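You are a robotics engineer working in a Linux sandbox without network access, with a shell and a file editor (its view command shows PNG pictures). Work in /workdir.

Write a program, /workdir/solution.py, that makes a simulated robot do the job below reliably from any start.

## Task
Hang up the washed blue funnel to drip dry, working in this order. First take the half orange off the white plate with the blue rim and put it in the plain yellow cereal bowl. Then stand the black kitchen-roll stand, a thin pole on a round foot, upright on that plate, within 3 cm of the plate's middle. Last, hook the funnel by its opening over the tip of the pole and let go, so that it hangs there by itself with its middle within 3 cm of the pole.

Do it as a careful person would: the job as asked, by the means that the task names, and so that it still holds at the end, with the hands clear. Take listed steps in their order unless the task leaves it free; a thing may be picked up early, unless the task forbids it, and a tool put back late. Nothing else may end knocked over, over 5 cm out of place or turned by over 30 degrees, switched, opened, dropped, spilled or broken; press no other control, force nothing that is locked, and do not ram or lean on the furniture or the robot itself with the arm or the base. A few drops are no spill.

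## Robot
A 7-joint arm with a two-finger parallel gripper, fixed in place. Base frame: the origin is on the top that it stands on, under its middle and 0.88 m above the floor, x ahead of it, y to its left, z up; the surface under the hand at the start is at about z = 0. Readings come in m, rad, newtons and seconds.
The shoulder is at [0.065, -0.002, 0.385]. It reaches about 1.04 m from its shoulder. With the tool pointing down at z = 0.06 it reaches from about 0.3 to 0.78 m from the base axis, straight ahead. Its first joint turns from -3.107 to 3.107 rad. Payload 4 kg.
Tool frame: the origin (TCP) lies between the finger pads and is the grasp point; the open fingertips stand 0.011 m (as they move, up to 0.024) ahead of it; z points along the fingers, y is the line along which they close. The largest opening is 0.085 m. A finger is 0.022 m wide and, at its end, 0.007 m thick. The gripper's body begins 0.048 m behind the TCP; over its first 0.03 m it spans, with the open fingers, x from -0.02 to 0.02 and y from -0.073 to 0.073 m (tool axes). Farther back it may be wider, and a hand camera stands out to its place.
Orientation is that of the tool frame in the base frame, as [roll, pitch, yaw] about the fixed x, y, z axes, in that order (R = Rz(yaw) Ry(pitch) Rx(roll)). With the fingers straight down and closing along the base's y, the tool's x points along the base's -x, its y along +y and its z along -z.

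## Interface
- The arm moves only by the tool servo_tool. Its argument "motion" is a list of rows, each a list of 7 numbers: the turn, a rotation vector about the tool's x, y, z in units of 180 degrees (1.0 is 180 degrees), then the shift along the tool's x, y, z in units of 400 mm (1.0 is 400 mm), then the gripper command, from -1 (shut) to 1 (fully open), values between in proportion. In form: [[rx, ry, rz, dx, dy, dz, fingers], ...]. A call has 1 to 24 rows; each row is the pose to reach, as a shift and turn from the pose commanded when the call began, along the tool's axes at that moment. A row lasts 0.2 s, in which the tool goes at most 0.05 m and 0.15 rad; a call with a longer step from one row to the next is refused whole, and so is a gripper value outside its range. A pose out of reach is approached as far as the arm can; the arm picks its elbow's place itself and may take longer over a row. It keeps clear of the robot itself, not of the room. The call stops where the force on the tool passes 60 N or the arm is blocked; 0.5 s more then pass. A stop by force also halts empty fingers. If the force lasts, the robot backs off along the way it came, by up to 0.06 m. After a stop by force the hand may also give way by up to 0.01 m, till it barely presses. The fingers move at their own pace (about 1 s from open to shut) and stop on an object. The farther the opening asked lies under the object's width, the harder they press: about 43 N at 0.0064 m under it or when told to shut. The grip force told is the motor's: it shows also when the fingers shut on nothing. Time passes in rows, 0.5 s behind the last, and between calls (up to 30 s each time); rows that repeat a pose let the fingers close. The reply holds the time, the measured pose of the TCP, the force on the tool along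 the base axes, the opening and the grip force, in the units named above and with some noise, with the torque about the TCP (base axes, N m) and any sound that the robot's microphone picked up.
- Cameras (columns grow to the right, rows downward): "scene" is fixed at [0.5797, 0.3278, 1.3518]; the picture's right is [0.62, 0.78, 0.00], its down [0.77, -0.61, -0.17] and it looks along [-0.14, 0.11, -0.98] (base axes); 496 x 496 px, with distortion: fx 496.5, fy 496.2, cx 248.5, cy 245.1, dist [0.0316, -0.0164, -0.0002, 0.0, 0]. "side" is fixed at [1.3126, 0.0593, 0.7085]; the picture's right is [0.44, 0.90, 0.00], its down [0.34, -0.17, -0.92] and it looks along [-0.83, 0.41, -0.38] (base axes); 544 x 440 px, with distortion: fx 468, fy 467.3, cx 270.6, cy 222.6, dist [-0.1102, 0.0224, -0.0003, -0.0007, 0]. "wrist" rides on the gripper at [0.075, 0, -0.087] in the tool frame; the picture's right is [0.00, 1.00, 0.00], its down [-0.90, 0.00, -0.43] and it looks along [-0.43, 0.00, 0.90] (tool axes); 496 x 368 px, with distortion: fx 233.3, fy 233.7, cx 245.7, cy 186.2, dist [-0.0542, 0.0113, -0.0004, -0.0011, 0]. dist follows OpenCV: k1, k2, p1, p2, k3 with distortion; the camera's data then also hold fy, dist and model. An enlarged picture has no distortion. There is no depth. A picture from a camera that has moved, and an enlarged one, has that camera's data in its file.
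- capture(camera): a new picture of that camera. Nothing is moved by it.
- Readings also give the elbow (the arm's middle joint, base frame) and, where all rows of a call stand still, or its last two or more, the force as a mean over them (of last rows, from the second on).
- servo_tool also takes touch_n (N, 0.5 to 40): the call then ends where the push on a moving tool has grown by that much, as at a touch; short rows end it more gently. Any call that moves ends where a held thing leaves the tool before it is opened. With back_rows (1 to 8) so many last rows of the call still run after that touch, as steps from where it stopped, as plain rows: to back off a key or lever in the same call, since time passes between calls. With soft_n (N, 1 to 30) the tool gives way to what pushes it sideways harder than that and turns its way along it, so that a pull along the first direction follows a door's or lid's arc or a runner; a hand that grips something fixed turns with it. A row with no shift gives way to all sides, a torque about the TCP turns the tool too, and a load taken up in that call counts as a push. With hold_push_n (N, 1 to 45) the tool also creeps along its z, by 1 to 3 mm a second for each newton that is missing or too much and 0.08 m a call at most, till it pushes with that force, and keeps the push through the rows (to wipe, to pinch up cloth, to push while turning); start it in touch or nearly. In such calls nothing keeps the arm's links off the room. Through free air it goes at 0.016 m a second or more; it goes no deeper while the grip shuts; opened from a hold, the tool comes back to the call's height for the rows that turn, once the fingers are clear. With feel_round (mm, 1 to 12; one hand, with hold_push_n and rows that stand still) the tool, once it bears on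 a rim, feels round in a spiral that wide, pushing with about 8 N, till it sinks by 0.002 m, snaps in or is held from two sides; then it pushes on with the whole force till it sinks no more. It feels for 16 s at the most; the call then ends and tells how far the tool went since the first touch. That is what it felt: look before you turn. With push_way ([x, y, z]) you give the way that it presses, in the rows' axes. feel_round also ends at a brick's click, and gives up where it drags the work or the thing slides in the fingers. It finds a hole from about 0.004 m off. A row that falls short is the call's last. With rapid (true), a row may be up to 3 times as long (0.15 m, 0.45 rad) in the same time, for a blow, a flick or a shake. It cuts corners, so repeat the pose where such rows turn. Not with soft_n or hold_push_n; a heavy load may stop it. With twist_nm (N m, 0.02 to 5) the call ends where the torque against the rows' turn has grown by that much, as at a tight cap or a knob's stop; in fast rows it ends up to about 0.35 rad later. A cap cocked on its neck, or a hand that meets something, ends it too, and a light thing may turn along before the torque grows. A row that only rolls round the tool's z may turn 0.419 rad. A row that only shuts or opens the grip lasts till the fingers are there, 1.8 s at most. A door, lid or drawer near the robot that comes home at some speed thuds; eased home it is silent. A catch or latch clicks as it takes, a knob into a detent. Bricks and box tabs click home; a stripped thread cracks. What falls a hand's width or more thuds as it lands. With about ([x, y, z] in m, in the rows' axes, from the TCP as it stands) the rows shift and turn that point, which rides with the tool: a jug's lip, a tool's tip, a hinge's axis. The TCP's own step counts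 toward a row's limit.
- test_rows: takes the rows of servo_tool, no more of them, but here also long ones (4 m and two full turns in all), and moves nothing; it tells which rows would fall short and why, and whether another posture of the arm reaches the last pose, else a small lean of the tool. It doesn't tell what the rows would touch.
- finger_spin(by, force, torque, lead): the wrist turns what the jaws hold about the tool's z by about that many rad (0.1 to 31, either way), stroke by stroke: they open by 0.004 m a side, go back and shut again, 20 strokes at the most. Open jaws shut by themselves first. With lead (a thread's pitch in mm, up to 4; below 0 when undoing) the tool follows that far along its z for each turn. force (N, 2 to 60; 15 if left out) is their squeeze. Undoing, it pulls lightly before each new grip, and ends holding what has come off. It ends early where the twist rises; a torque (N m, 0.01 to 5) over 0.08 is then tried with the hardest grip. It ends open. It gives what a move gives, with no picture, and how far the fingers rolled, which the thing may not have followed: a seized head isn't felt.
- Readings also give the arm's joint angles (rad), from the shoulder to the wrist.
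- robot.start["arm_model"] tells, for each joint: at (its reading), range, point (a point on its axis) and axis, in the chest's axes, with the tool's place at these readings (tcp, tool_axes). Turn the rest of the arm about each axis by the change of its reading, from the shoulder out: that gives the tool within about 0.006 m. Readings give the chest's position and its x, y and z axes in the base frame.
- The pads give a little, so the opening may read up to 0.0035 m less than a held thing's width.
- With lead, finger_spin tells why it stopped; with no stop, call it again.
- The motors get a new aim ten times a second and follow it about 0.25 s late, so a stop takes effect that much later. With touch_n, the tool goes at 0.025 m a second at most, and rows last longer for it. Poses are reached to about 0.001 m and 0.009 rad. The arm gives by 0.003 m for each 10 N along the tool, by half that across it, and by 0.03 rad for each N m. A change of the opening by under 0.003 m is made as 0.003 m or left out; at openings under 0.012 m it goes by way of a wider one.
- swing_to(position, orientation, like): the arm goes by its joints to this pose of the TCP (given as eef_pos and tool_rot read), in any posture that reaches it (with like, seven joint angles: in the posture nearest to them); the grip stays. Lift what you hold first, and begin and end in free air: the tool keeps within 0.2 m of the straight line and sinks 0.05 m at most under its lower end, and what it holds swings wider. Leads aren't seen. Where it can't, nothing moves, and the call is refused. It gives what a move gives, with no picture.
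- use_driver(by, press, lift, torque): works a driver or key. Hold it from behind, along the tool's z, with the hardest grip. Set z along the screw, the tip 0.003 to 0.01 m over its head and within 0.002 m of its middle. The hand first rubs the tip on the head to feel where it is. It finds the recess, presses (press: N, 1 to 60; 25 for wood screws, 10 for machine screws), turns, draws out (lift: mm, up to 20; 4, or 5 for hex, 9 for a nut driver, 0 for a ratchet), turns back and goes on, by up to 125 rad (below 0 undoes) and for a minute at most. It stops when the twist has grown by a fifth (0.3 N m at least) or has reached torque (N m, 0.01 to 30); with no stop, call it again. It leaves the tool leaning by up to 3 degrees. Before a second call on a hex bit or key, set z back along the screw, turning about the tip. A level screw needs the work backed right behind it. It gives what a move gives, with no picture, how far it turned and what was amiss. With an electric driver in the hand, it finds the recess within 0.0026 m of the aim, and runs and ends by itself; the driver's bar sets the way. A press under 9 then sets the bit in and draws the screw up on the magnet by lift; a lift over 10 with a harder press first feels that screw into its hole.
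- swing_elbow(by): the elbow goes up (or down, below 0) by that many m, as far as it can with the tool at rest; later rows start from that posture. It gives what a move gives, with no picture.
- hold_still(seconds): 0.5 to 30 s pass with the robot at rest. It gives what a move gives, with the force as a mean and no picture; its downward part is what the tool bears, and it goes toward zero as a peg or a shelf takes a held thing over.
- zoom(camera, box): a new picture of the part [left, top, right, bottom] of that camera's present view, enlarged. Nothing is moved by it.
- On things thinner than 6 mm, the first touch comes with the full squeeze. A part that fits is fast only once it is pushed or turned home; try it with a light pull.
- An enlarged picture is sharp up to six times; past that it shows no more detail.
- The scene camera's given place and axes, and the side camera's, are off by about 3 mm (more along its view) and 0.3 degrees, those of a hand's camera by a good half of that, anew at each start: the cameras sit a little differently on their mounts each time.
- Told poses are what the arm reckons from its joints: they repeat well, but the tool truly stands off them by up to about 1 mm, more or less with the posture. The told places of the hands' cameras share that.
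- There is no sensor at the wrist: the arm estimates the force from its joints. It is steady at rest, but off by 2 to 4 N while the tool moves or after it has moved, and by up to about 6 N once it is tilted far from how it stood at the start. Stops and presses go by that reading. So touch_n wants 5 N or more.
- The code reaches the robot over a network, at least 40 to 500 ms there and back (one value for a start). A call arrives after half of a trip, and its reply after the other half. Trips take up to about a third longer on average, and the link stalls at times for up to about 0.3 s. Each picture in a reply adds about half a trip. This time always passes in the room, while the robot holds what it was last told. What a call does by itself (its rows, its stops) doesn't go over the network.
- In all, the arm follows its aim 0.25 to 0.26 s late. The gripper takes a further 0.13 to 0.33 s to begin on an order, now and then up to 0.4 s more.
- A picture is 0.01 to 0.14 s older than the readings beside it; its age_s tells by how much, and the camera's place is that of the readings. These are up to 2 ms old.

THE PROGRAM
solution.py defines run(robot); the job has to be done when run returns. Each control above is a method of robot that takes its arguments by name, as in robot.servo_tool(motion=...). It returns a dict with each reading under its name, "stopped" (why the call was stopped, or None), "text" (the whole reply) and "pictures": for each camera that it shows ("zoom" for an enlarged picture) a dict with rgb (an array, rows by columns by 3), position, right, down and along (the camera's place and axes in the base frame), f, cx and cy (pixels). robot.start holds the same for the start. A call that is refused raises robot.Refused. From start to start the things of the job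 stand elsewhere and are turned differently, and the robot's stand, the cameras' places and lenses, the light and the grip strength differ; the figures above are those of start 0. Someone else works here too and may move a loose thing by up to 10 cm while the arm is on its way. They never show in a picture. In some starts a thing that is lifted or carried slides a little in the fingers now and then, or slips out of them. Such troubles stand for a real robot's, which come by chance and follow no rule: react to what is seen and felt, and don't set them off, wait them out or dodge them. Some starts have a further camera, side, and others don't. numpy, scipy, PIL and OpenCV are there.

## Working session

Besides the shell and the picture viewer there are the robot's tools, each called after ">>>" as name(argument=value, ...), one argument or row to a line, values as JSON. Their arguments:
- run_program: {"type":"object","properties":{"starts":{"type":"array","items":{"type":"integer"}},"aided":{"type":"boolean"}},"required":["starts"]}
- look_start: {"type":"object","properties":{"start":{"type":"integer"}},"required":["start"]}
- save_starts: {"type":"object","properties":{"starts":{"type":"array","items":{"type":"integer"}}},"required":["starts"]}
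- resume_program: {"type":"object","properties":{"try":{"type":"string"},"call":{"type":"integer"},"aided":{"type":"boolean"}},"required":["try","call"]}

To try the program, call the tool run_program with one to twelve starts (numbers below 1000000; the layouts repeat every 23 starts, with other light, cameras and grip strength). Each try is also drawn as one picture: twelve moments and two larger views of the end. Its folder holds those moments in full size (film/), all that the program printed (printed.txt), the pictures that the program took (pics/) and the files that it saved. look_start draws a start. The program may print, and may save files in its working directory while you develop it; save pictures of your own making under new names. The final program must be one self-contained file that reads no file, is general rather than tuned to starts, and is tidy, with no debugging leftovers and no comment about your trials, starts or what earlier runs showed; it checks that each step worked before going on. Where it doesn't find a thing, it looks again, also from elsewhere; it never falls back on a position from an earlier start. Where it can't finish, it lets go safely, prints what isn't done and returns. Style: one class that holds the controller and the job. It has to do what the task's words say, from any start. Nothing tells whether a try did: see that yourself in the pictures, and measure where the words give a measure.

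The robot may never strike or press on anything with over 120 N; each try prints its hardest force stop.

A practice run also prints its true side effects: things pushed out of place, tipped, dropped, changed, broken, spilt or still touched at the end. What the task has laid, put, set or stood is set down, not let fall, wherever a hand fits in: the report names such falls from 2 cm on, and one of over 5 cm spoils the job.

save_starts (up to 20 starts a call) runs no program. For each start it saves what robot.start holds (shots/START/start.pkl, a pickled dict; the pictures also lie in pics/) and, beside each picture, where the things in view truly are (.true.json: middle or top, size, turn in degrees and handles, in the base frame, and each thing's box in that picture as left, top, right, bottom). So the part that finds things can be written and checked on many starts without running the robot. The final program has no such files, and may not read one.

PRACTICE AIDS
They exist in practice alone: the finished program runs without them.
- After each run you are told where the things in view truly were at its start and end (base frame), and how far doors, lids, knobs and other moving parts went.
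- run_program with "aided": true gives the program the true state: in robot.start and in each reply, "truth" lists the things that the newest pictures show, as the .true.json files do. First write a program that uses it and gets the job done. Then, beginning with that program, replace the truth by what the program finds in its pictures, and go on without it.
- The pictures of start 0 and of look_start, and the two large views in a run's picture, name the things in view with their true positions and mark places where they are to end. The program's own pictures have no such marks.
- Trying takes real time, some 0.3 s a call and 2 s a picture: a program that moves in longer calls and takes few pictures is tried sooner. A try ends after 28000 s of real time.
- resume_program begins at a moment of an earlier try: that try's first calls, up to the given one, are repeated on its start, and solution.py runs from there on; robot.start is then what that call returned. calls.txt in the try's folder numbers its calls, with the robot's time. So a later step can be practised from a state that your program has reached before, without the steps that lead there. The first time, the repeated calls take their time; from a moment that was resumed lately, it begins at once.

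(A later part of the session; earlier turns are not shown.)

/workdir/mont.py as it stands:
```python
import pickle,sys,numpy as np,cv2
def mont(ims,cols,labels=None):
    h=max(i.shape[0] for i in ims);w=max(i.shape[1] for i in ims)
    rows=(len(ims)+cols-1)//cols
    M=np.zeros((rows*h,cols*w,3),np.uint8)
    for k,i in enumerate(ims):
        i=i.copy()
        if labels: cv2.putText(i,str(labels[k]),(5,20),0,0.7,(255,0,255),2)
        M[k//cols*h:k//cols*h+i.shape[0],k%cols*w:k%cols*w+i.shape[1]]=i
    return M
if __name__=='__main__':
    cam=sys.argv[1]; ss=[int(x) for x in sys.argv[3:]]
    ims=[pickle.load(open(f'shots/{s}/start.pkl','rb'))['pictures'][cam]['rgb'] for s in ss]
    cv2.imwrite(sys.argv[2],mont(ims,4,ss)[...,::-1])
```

View /workdir/tmp/a.png

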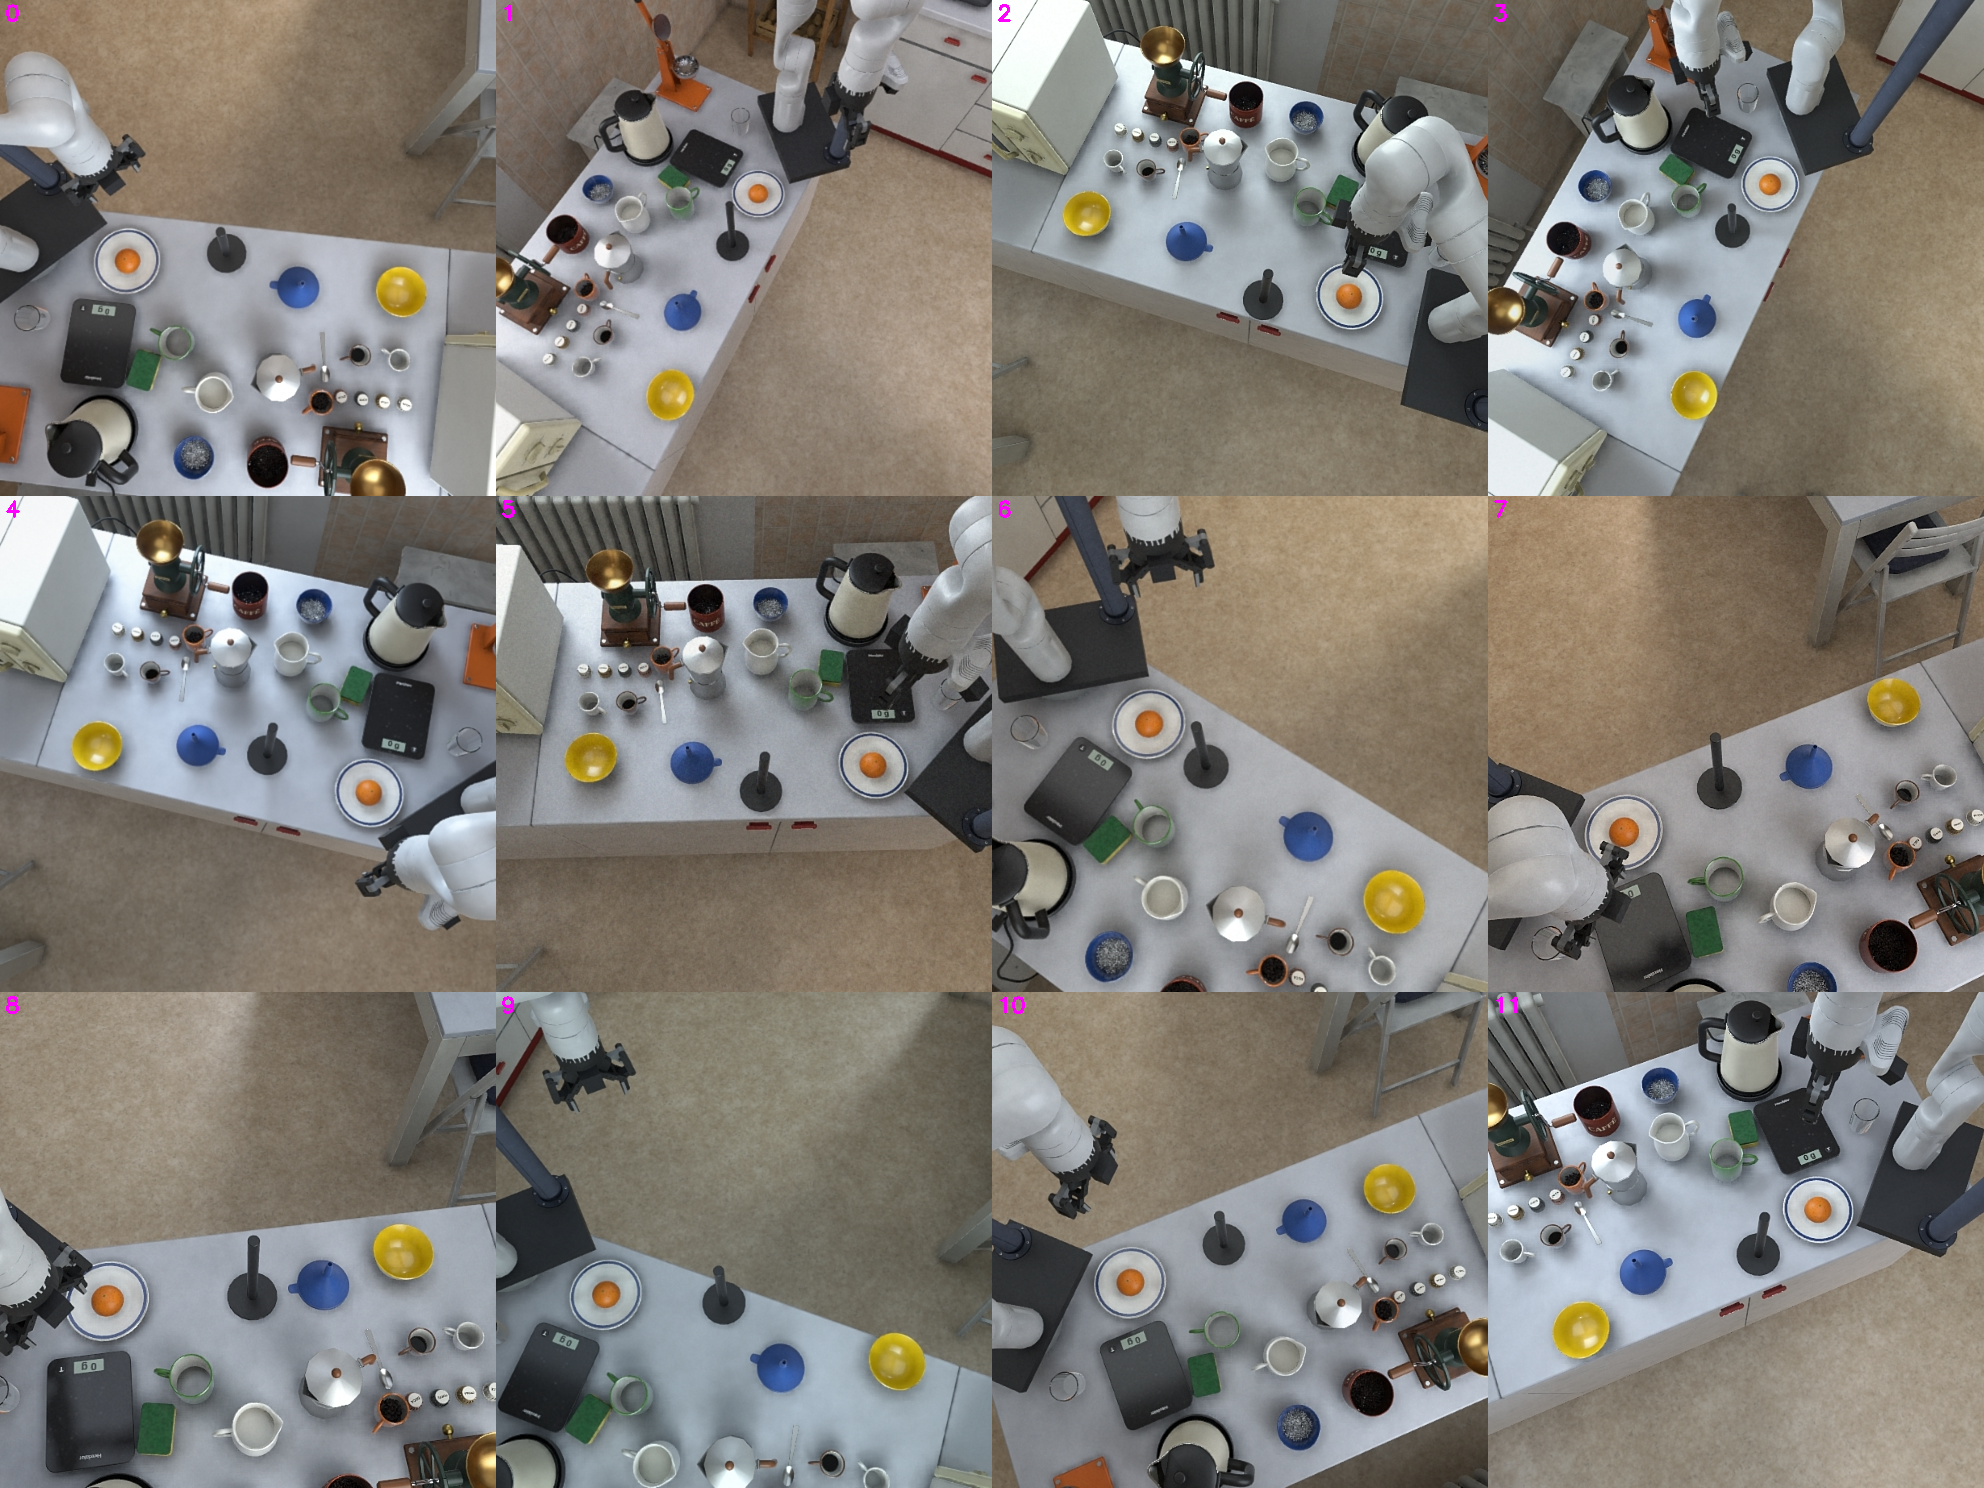

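View /workdir/tmp/b.png

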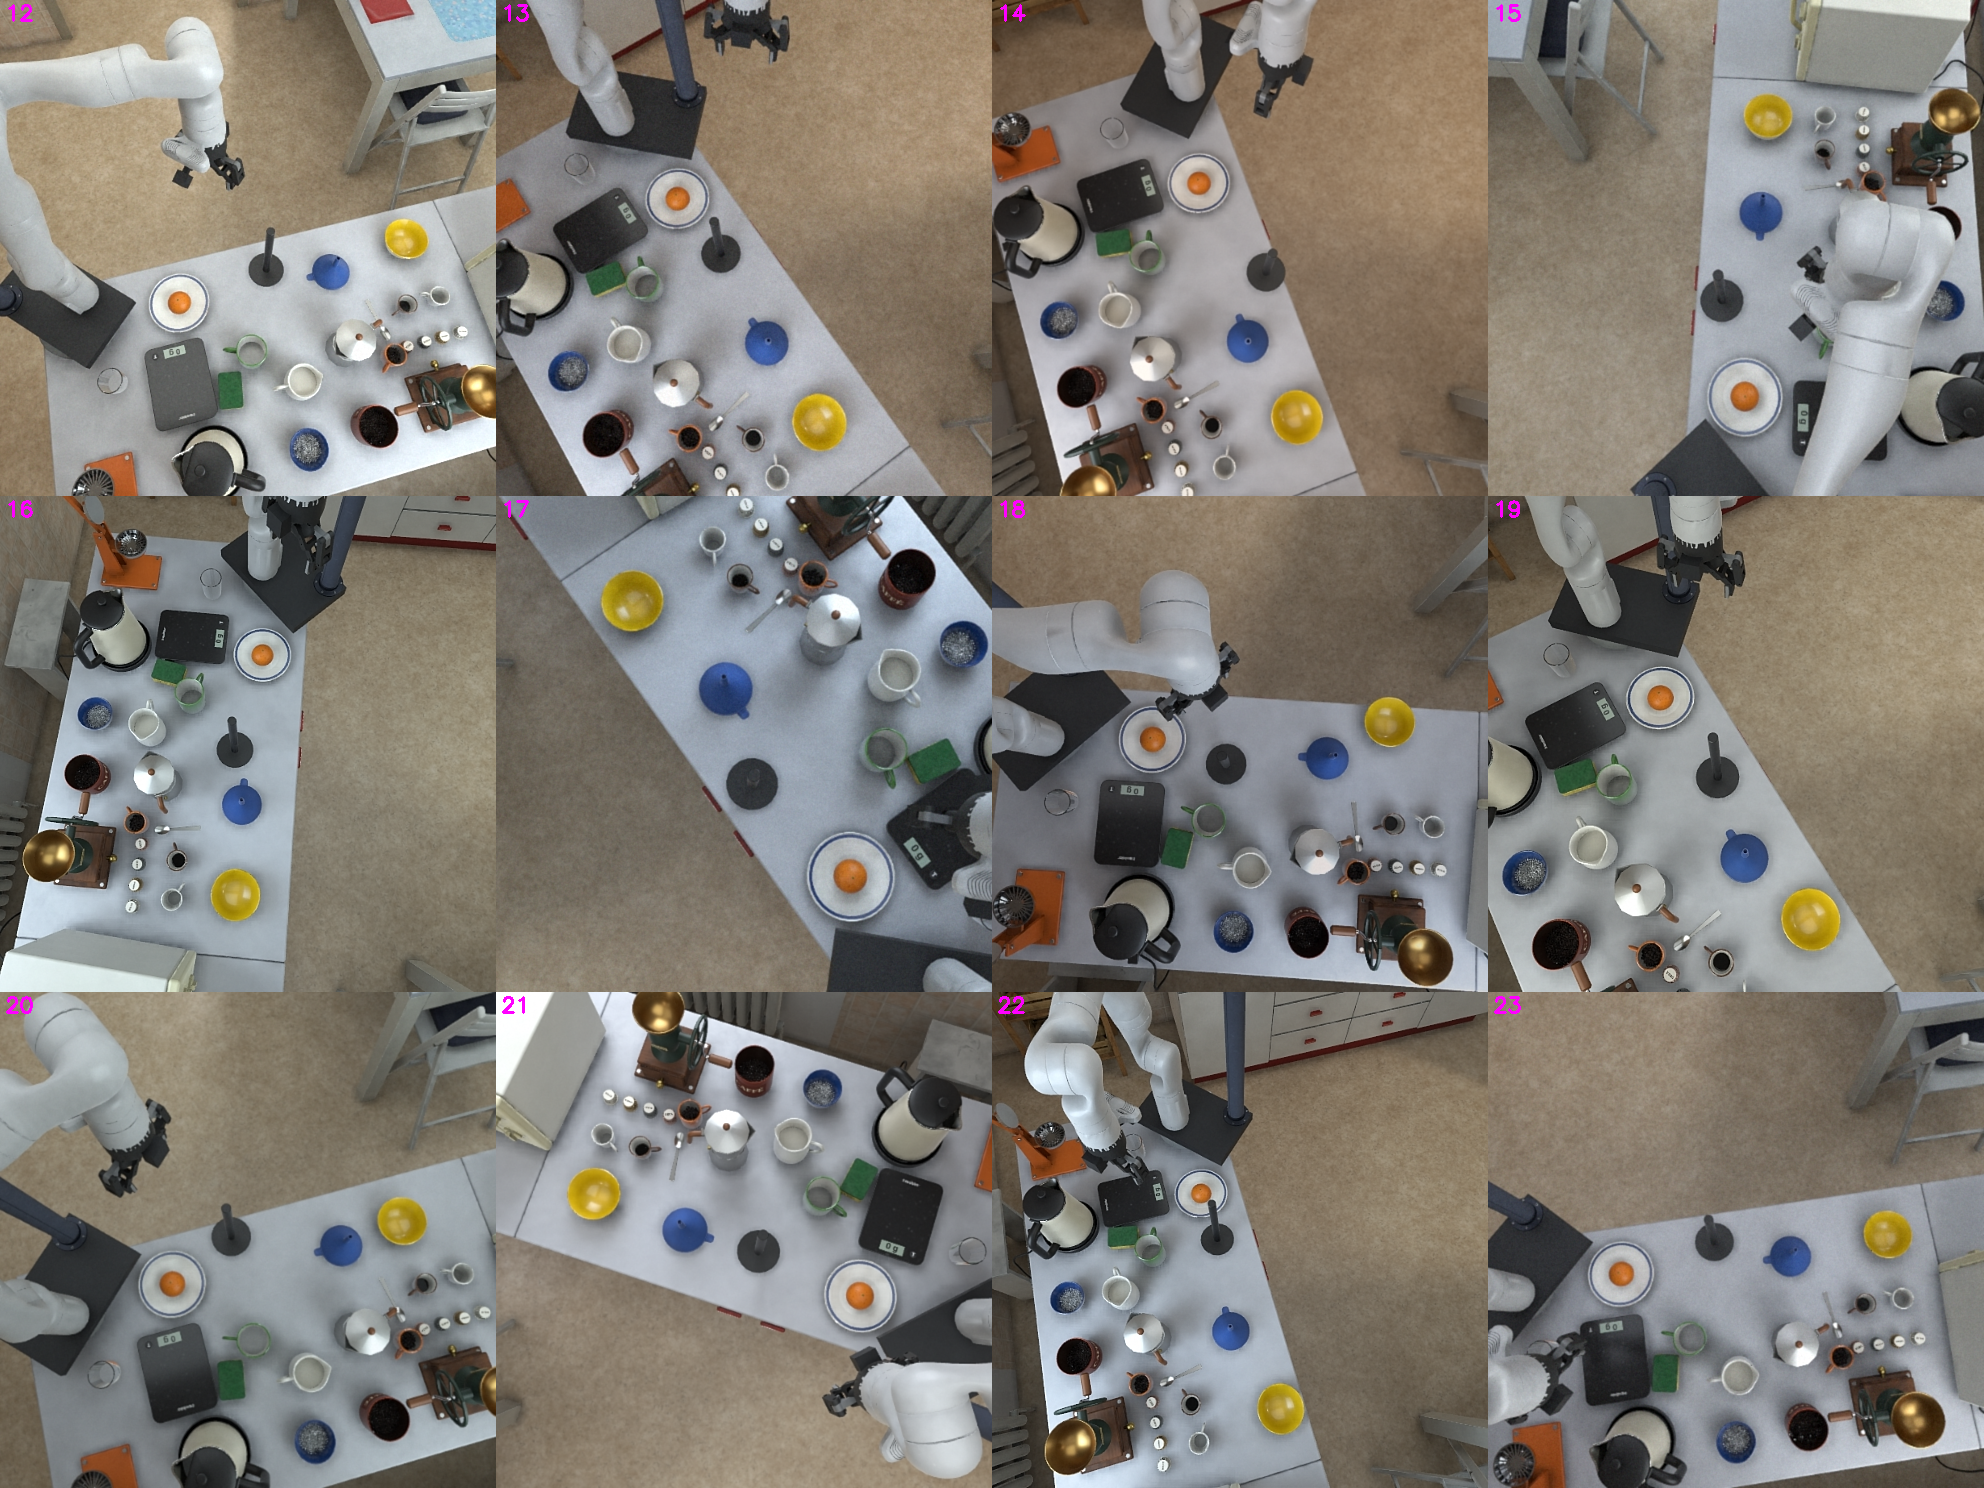

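View /workdir/tmp/c.png

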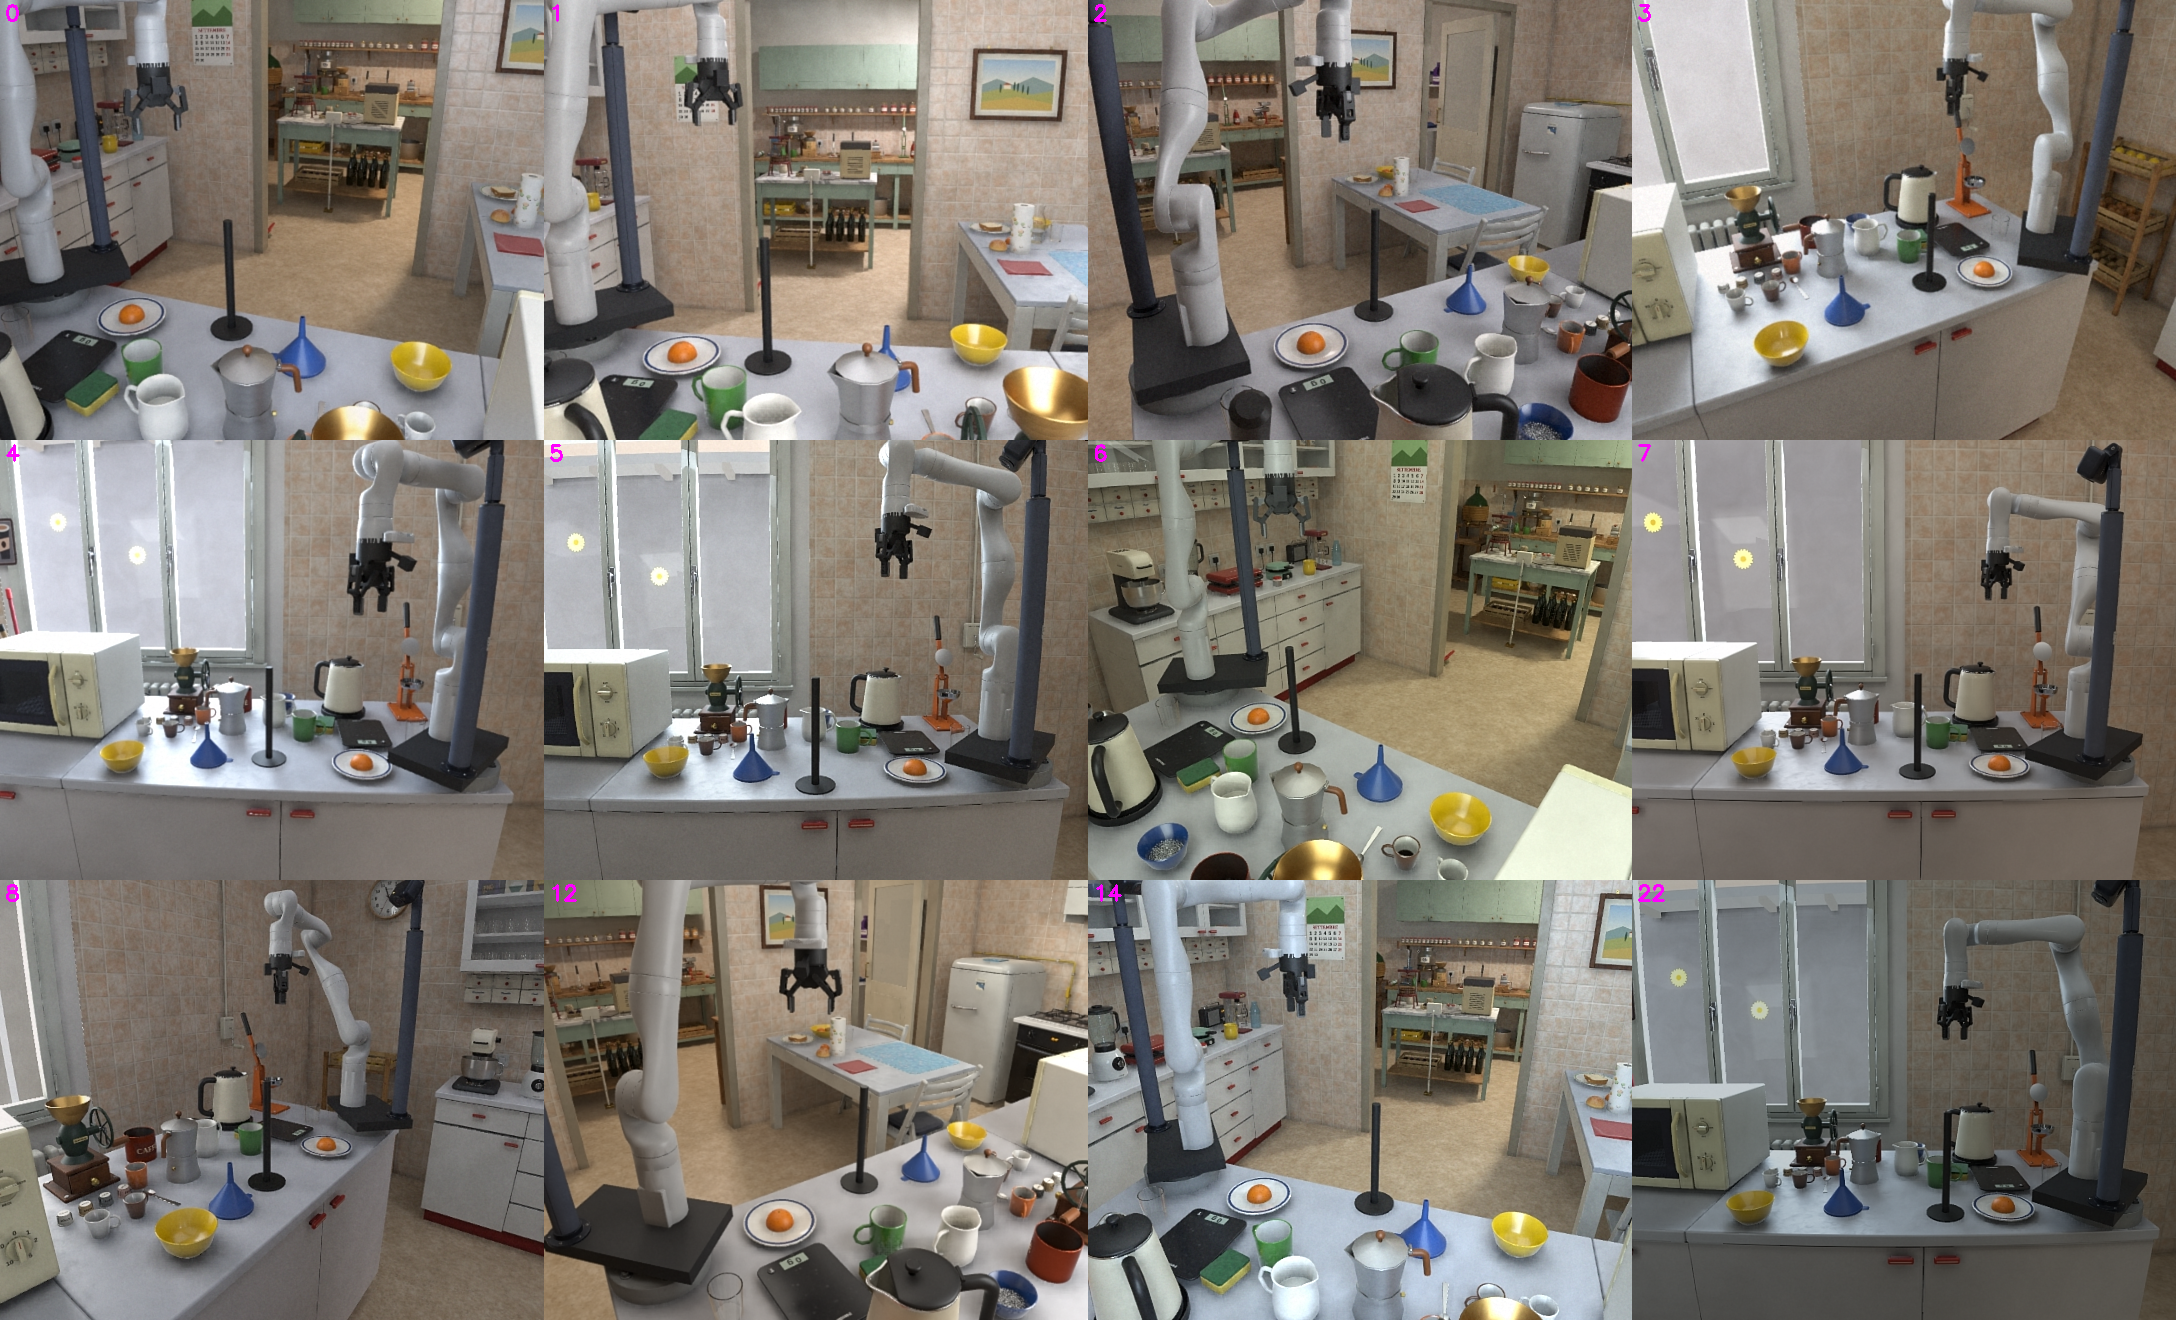

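```bash
cd /workdir; cat > solution.py <<'E'
import numpy as np, pickle, time
from scipy.spatial.transform import Rotation as Rot
def run(robot):
    st=robot.start
    print(st.keys()); print(st.get('truth'))
    T={t['name']:t for t in st['truth']} if isinstance(st['truth'],list) else None
    log=[]
    cur={'r':st}
    def pose():
        r=cur['r']; return np.array(r['eef_pos']),Rot.from_euler('xyz',r['tool_rot']).as_matrix()
    def move(p,R,g=1):
        p0,R0=pose()
        d=R0.T@(np.array(p)-p0); w=Rot.from_matrix(R0.T@R).as_rotvec()
        n=int(max(np.linalg.norm(d)/0.045,np.linalg.norm(w)/0.14))+1
        if n>24:
            move(p0+R0@d/2,R0@Rot.from_rotvec(w/2).as_matrix(),g); return move(p,R,g)
        rows=[list(w*k/n/np.pi)+list(d*k/n/0.4)+[g] for k in range(1,n+1)]
        r=robot.servo_tool(motion=[[float(x) for x in row] for row in rows]); cur['r']=r
        print('move',np.round(p,3),r['text'],list(r.get('pictures',{})))
        return r
    def ori(az,tilt):
        return Rot.from_euler('z',az).as_matrix()@Rot.from_euler('y',-tilt).as_matrix()@np.diag([1,-1,-1.])
    def snap(name,cam='wrist',box=None):
        r=robot.capture(camera=cam) if box is None else robot.zoom(camera=cam,box=box)
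        log.append((name,r)); 
        for c,p in r['pictures'].items(): print(name,c,{k:(v.shape if k=='rgb' else v) for k,v in p.items()})
        return r
    def azof(p): return np.arctan2(p[1],p[0]-0.06)
    for n in ['funnel','bowl','side plate','roll stand']:
        for cam in ['side']:
            b=[t for t in st['truth'] if t['name']==n][0]
    snap('f','side',[265,305,345,385]); snap('b','side',[380,325,460,405]); snap('p','side',[90,275,175,360]); snap('s','side',[160,210,300,350])
    pl=np.array(T['side plate']['centre']); az=azof(pl)
    p0,R0=pose()
    move(p0,ori(az+1.2,0)); move([pl[0]+.04,pl[1]+.04,0.42],ori(az,0))
    snap('plate_hi')
    move([pl[0],pl[1],0.2],ori(az,0)); snap('plate_mid'); snap('z','wrist',[150,50,350,250])
    move([pl[0],pl[1],0.09],ori(az,0)); snap('plate_lo')
    move([pl[0],pl[1],0.4],ori(az,0))
    s=np.array(T['roll stand']['centre']); az=azof(s)
    move([s[0],s[1],0.38],ori(az,0)); snap('stand')
    f=np.array(T['funnel']['centre']); az=azof(f)
    move([f[0],f[1],0.38],ori(az,0.4)); 
    move([f[0],f[1],0.2],ori(az,0.1)); snap('funnel')
    b=np.array(T['bowl']['centre']); az=azof(b)
    u=np.array([np.cos(az),np.sin(az),0])
    move(b-u*0.08+[0,0,0.15],ori(az,0.9)); snap('bowl'); snap('scene','scene'); snap('side','side')
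    print(robot.test_rows(motion=[[0,0,0,0,0,0.3,1]])['text'])
    pickle.dump(log,open('log.pkl','wb'))
E
```

```text
(no output)
```

>>> run_program(
  starts=[0],
  aided=true,
)

```text
start 0: the program ran to its end; ended at 21 s after 23 calls; force stops 0; side effects: none; picture: runs/003_start0/film.png
truly, at the start (base frame, m): orange half middle [0.219, 0.191, 0.025], turned -135.0 degrees; bowl middle [0.741, 0.704, 0.031], turned -26.0 degrees; roll stand middle [0.371, 0.416, 0.15], turned 2.0 degrees; side plate middle [0.219, 0.191, 0.008], turned -135.0 degrees; funnel middle [0.559, 0.502, 0.063], turned -135.0 degrees
truly, at the end (base frame, m): orange half middle [0.219, 0.191, 0.025], turned -135.0 degrees; bowl middle [0.741, 0.704, 0.031], turned -26.0 degrees; roll stand middle [0.371, 0.416, 0.15], turned 2.0 degrees; side plate middle [0.219, 0.191, 0.008], turned -135.0 degrees; funnel middle [0.559, 0.502, 0.063], turned -135.0 degrees; espresso cup middle [0.794, 0.505, 0.025], turned -115.0 degrees; espresso cup middle [0.858, 0.584, 0.025], turned -165.0 degrees; teaspoon middle [0.746, 0.448, 0.003], turned -127.0 degrees; microwave power dial middle [0.94, 0.773, 0.225], turned to 270.0 degrees (shut 0.0, open 270.0); microwave timer dial middle [0.94, 0.773, 0.11], turned to -0.0 degrees (shut 0.0, open 300.0); moka pot lid middle [0.701, 0.321, 0.169], turned to -0.0 degrees (shut 0.0, open 105.0); moka pot top middle [0.707, 0.333, 0.119], turned 65.0 degrees; coffee capsule middle [0.891, 0.453, 0.013], turned -126.0 degrees; coffee capsule middle [0.852, 0.414, 0.013], turned -114.0 degrees; coffee capsule middle [0.93, 0.491, 0.013], turned -138.0 degrees; coffee capsule middle [0.969, 0.53, 0.013],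 turned -150.0 degrees
truly, parts that move: kitchen scale tare button slides from 0 (shut) to 2 (open) mm: -0 at the start, -0 to -0 on the way, -0 at the end; kettle lid turns from 0 (shut) to 82 (open) degrees: -0 at the start, -0 to -0 on the way, -0 at the end; moka pot lid turns from 0 (shut) to 105 (open) degrees: -0 at the start, -0 to -0 on the way, -0 at the end; microwave power dial turns from 0 (shut) to 270 (open) degrees: 270 at the start, 270 to 270 on the way, 270 at the end; microwave timer dial turns from 0 (shut) to 300 (open) degrees: -0 at the start, -0 to -0 on the way, -0 at the end
0.2  ] time: 17.9
eef_pos: [0.5584, 0.5027, 0.2006]
tool_rot: [-3.136, -0.103, 0.787]
contact_force: [-1.0, 0.1, 0.5]
ft_torque: [-0.02, -0.12, 0.1]
grip_width: 0.0851
gripper_force: 0.0
joint angles: [0.846, 1.077, 0.192, 0.74, -0.188, 1.232, 0.079]
elbow: [0.3101, 0.274, 0.5829]
joints allow a turn about the tool's z of: [3.316, -3.316]
chest position: [0.0, -0.0, 0.3849]
chest axes: [[1.0, 0.0, 0.0], [0.0, 1.0, 0.0], [0.0, 0.0, 1.0]] []
funnel wrist {'position': array([0.6055, 0.5492, 0.2955]), 'right': array([ 0.7093, -0.7049, -0.0043]), 'down': array([-0.663 , -0.6691,  0.3358]), 'along': array([-0.2395, -0.2355, -0.942 ]), 'f': 233.3, 'cx': 245.7, 'cy': 186.2, 'fy': 233.7, 'dist': array([-0.0542,  0.0113, -0.0004, -0.0011,  0.    ]), 'model': 'radial', 'age_s': 0.036, 'rgb': (368, 496, 3)}
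move [0.685 0.646 0.181] time: 20.7
eef_pos: [0.6855, 0.6452, 0.1791]
tool_rot: [3.14, -0.897, 0.801]
contact_force: [-1.0, -0.6, -0.5]
ft_torque: [0.09, -0.08, 0.1]
grip_width: 0.0851
gripper_force: 0.2
joint angles: [0.824, 1.19, 0.059, 0.944, -0.29, 0.112, 0.244]
elbow: [0.3299, 0.2831, 0.5401]
joints allow a turn about the tool's z of: [4.014, -4.014]
chest position: [0.0, -0.0, 0.3849]
chest axes: [[1.0, 0.0, 0.0], [0.0, 1.0, 0.0], [0.0, 0.0, 1.0]] []
bowl wrist {'position': array([0.6709, 0.6303, 0.2931]), 'right': array([ 0.7164, -0.6977,  0.0014]), 'down': array([-0.6269, -0.6447, -0.4373]), 'along': array([ 0.306 ,  0.3124, -0.8994]), 'f': 233.3, 'cx': 245.7, 'cy': 186.2, 'fy': 233.7, 'dist': array([-0.0542,  0.0113, -0.0004, -0.0011,  0.    ]), 'model': 'radial', 'age_s': 0.036, 'rgb': (368, 496, 3)}
scene scene {'position': array([0.5797, 0.3278, 1.3518]), 'right': array([0.6196, 0.7849, 0.    ]), 'down': array([ 0.7729, -0.61  , -0.1748]), 'along': array([-0.1372,  0.1083, -0.9846]), 'f': 496.5, 'cx': 248.5, 'cy': 245.1, 'fy': 496.2, 'dist': array([ 0.0316, -0.0164, -0.0002,  0.    ,  0.    ]), 'model': 'radial', 'age_s': 0.059, 'rgb': (496, 496, 3)}
side side {'position': array([1.3126, 0.0593, 0.7085]), 'right': array([0.4443, 0.8959, 0.    ]), 'down': array([ 0.3414, -0.1693, -0.9245]), 'along': array([-0.8283,  0.4108, -0.3811]), 'f': 468.0, 'cx': 270.6, 'cy': 222.6, 'fy': 467.3, 'dist': array([-0.1102,  0.0224, -0.0003, -0.0007,  0.    ]), 'model': 'radial', 'age_s': 0.081, 'rgb': (440, 544, 3)}
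would fall short: row 1 (row 1: joint 4 at its end (1 is at the shoulder); short by 0.024 m and 0.0 rad; no clear posture reaches the last pose from here)
```

```bash
cd /workdir; ls -R runs/003_start0 | head -60; cat runs/003_start0/calls.txt; head -c 5000 runs/003_start0/printed.txt
```

```text
runs/003_start0:
calls.txt
film
film.png
log.pkl
pics
printed.txt
solution.py

runs/003_start0/film:
00_0s.png
01_0s.png
02_5s.png
03_5s.png
04_11s.png
05_11s.png
06_18s.png
07_18s.png
08_21s.png
09_21s.png
10_21s.png
11_21s.png

runs/003_start0/pics:
000_scene.json
000_scene.png
000_side.json
000_side.png
000_wrist.json
000_wrist.png
001_zoom.json
001_zoom.png
002_zoom.json
002_zoom.png
003_zoom.json
003_zoom.png
004_zoom.json
004_zoom.png
008_wrist.json
008_wrist.png
010_wrist.json
010_wrist.png
011_zoom.json
011_zoom.png
013_wrist.json
013_wrist.png
017_wrist.json
017_wrist.png
021_wrist.json
021_wrist.png
023_wrist.json
023_wrist.png
024_scene.json
024_scene.png
025_side.json
025_side.png
1 0.1 s zoom
2 0.3 s zoom
3 0.5 s zoom
4 0.6 s zoom
5 2.9 s servo_tool
6 5.3 s servo_tool
7 5.5 s capture
8 7.5 s servo_tool
9 7.6 s capture
10 7.8 s zoom
11 9.2 s servo_tool
12 9.3 s capture
13 11.4 s servo_tool
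14 13.6 s servo_tool
15 13.7 s capture
16 15.6 s servo_tool
17 17.9 s servo_tool
18 18.0 s capture
19 20.7 s servo_tool
20 20.8 s capture
21 21.0 s capture
22 21.2 s capture
23 21.4 s test_rows
dict_keys(['stopped', 'text', 'time', 'eef_pos', 'tool_rot', 'contact_force', 'ft_torque', 'grip_width', 'gripper_force', 'joint angles', 'elbow', 'chest position', 'chest axes', 'truth', 'pictures', 'arm_model'])
[{'name': 'orange half', 'centre': [0.219, 0.191, 0.025], 'size': [0.07, 0.07, 0.035], 'yaw': -135.0, 'tilt': 0, 'foot_top_z': [0.007, 0.042]}, {'name': 'bowl', 'centre': [0.741, 0.704, 0.031], 'size': [0.13, 0.124, 0.061], 'yaw': -26.0, 'tilt': 0, 'foot_top_z': [0.0, 0.061]}, {'name': 'roll stand', 'centre': [0.371, 0.416, 0.15], 'size': [0.11, 0.11, 0.3], 'yaw': 2.0, 'tilt': 0, 'foot_top_z': [0.0, 0.3]}, {'name': 'side plate', 'centre': [0.219, 0.191, 0.008], 'size': [0.18, 0.18, 0.016], 'yaw': -135.0, 'tilt': 0, 'foot_top_z': [0.0, 0.016]}, {'name': 'funnel', 'centre': [0.559, 0.502, 0.063], 'size': [0.135, 0.115, 0.125], 'yaw': -135.0, 'tilt': 0, 'foot_top_z': [0.0, 0.125]}]
f zoom {'position': array([1.3126, 0.0593, 0.7085]), 'right': array([0.4443, 0.8959, 0.    ]), 'down': array([ 0.3414, -0.1693, -0.9245]), 'along': array([-0.8283,  0.4108, -0.3811]), 'f': 2504.9, 'cx': 84.3, 'cy': -443.5, 'age_s': 0.091, 'rgb': (442, 544, 3)}
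b zoom {'position': array([1.3126, 0.0593, 0.7085]), 'right': array([0.4443, 0.8959, 0.    ]), 'down': array([ 0.3414, -0.1693, -0.9245]), 'along': array([-0.8283,  0.4108, -0.3811]), 'f': 2411.1, 'cx': -519.5, 'cy': -534.7, 'age_s': 0.08, 'rgb': (442, 544, 3)}
p zoom {'position': array([1.3126, 0.0593, 0.7085]), 'right': array([0.4443, 0.8959, 0.    ]), 'down': array([ 0.3414, -0.1693, -0.9245]), 'along': array([-0.8283,  0.4108, -0.3811]), 'f': 2335.4, 'cx': 973.9, 'cy': -263.3, 'age_s': 0.059, 'rgb': (442, 544, 3)}
s zoom {'position': array([1.3126, 0.0593, 0.7085]), 'right': array([0.4443, 0.8959, 0.    ]), 'down': array([ 0.3414, -0.1693, -0.9245]), 'along': array([-0.8283,  0.4108, -0.3811]), 'f': 1454.3, 'cx': 400.1, 'cy': 39.3, 'age_s': 0.038, 'rgb': (442, 544, 3)}
move [0.218 0.307 0.501] time: 2.9
eef_pos: [0.2183, 0.3068, 0.5008]
tool_rot: [-3.138, 0.002, 2.077]
contact_force: [-0.1, -0.5, 1.1]
ft_torque: [0.1, -0.19, 0.04]
grip_width: 0.0851
gripper_force: 0.1
joint angles: [1.133, 0.075, 0.047, 1.477, -0.003, 1.593, 0.99]
elbow: [0.0781, 0.0271, 0.8039]
joints allow a turn about the tool's z of: [4.014, -2.094]
chest position: [0.0, -0.0, 0.3849]
chest axes: [[1.0, 0.0, 0.0], [0.0, 1.0, 0.0], [0.0, 0.0, 1.0]] []
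move [0.259 0.231 0.42 ] time: 5.3
eef_pos: [0.2596, 0.2311, 0.4197]
tool_rot: [-3.138, -0.007, 0.874]
contact_force: [0.3, -1.1, 0.2]
ft_torque: [-0.08, 0.11, 0.26]
grip_width: 0.0851
gripper_force: 0.0
joint angles: [0.991, -0.009, 0.141, 1.824, -0.003, 1.318, 0.026]
elbow: [0.063, -0.005, 0.8059]
joints allow a turn about the tool's z of: [2.967, -2.967]
chest position: [0.0, -0.0, 0.3849]
chest axes: [[1.0, 0.0, 0.0], [0.0, 1.0, 0.0], [0.0, 0.0, 1.0]] []
plate_hi wrist {'position': array([0.3076, 0.2886, 0.5073]), 'right': array([ 0.7689, -0.6394, -0.0034]), 'down': array([-0.5778, -0.6971,  0.4246]), 'along': array([-0.2738, -0.3245, -0.9054]), 'f': 233.3, 'cx': 245.7, 'cy': 186.2, 'fy': 233.7, 'dist': array([-0.0542,  0.0113, -0.0004, -0.0011,  0.    ]), 'model': 'radial', 'age_s': 0.025, 'rgb': (368, 496, 3)}
move [0.219 0.191 0.2  ] time: 7.5
eef_pos: [0.2189, 0.1901, 0.2006]
tool_rot: [3.138, 0.003, 0.879]
contact_force: [0.8, -0.7, -0.5]
ft_torque: [0.04, 0.05, 0.11]
grip_width: 0.0851
gripper_force: 0.1
joint angles: [1.012, 0.258, 0.164, 2.424, -0.084, 0.468, 0.103]
elbow: [0.1219, 0.089, 0.7911]
joints allow a turn about the tool's z of: [1.396, -4.887]
chest position: [0.0, -0.0, 0.3849]
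chest axes: [[1.0, 0.0, 0.0], [0.0, 1.0, 0.0], [0.0, 0.0, 1.0]] []
plate_mid wrist {'position': array([0.2666, 0.2482, 0.2875]), 'right': array([ 0.7705, -0.6374,  0.0039]), 'down': array([-0.5757, -0.6934,  0.4333]), 'along': array([-0.2735, -0.3361, -0.9012]), 'f': 233.3, 'cx': 245.7, 'cy': 186.2, 'fy': 233.7, 'dist': array([-0.0542,  0.0113, -0.0004, -0.0011,  0.    ]), 'model': 'radial', 'age_s': 0.025, 'rgb': (368, 496, 3)}
z zoom {'position': array([0.2665, 0.2481, 0.2874]), 'right': array([ 0.7704, -0.6376,  0.0037]), 'down': array([-0.5758, -0.6933,  0.4334]), 'along': array([-0.2737, -0.336 , -0.9012]), 'f': 420.6, 'cx': 239.3, 'cy': 252.0, 'age_s': 0.048, 'rgb': (369, 496, 3)}
move [0.219 0.191 0.09 ] time: 9.2
eef_pos: [0.2181, 0.1909, 0.0897]
tool_rot: [-3.138, 0.002, 0.878]
contact_force: [0.1, -1.2, 0.0]
ft_torque: [0.16, 0.02, 0.25]
grip_width: 0.0851
gripper_force: 0.1
joint angles: [0.857, 0.675, -0.017, 2.513, -0.18, -0.047, 0.187]
elbow: [0.2358, 0.195, 0.7131]
joints allow a turn about the tool's z of: [4.538, -4.538]
chest position: [0.0, -0.0, 0.3849]
chest axes: [[1.0, 0.0, 0.0], [0.0, 1.0, 0.0], [0.0, 0.0, 1.0]] []
plate_lo wrist {'position': array([0.2665, 0.2491, 0.1769]), 'right': array([ 0.7706, -0.6372, -0.0032]), 'down': array([-0.5738, -0.6961,  0.4315]), 'along': array([-0.2772, -0.3307, -0.9021]), 'f': 233.3, 'cx': 2
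```

```bash
cd /workdir; cat > m2.py <<'E'
import sys,cv2
from mont import mont
out=sys.argv[1]; cols=int(sys.argv[2]); fs=sys.argv[3:]
ims=[cv2.imread(f) for f in fs]
cv2.imwrite(out,mont(ims,cols,[f.split('/')[-1][:-4] for f in fs]))
E
P=runs/003_start0/pics; python3 m2.py tmp/a.png 4 $P/00[1-4]_zoom.png $P/008_wrist.png $P/010_wrist.png $P/013_wrist.png $P/017_wrist.png $P/021_wrist.png $P/023_wrist.png $P/011_zoom.png $P/025_side.png
```

```text
(no output)
```

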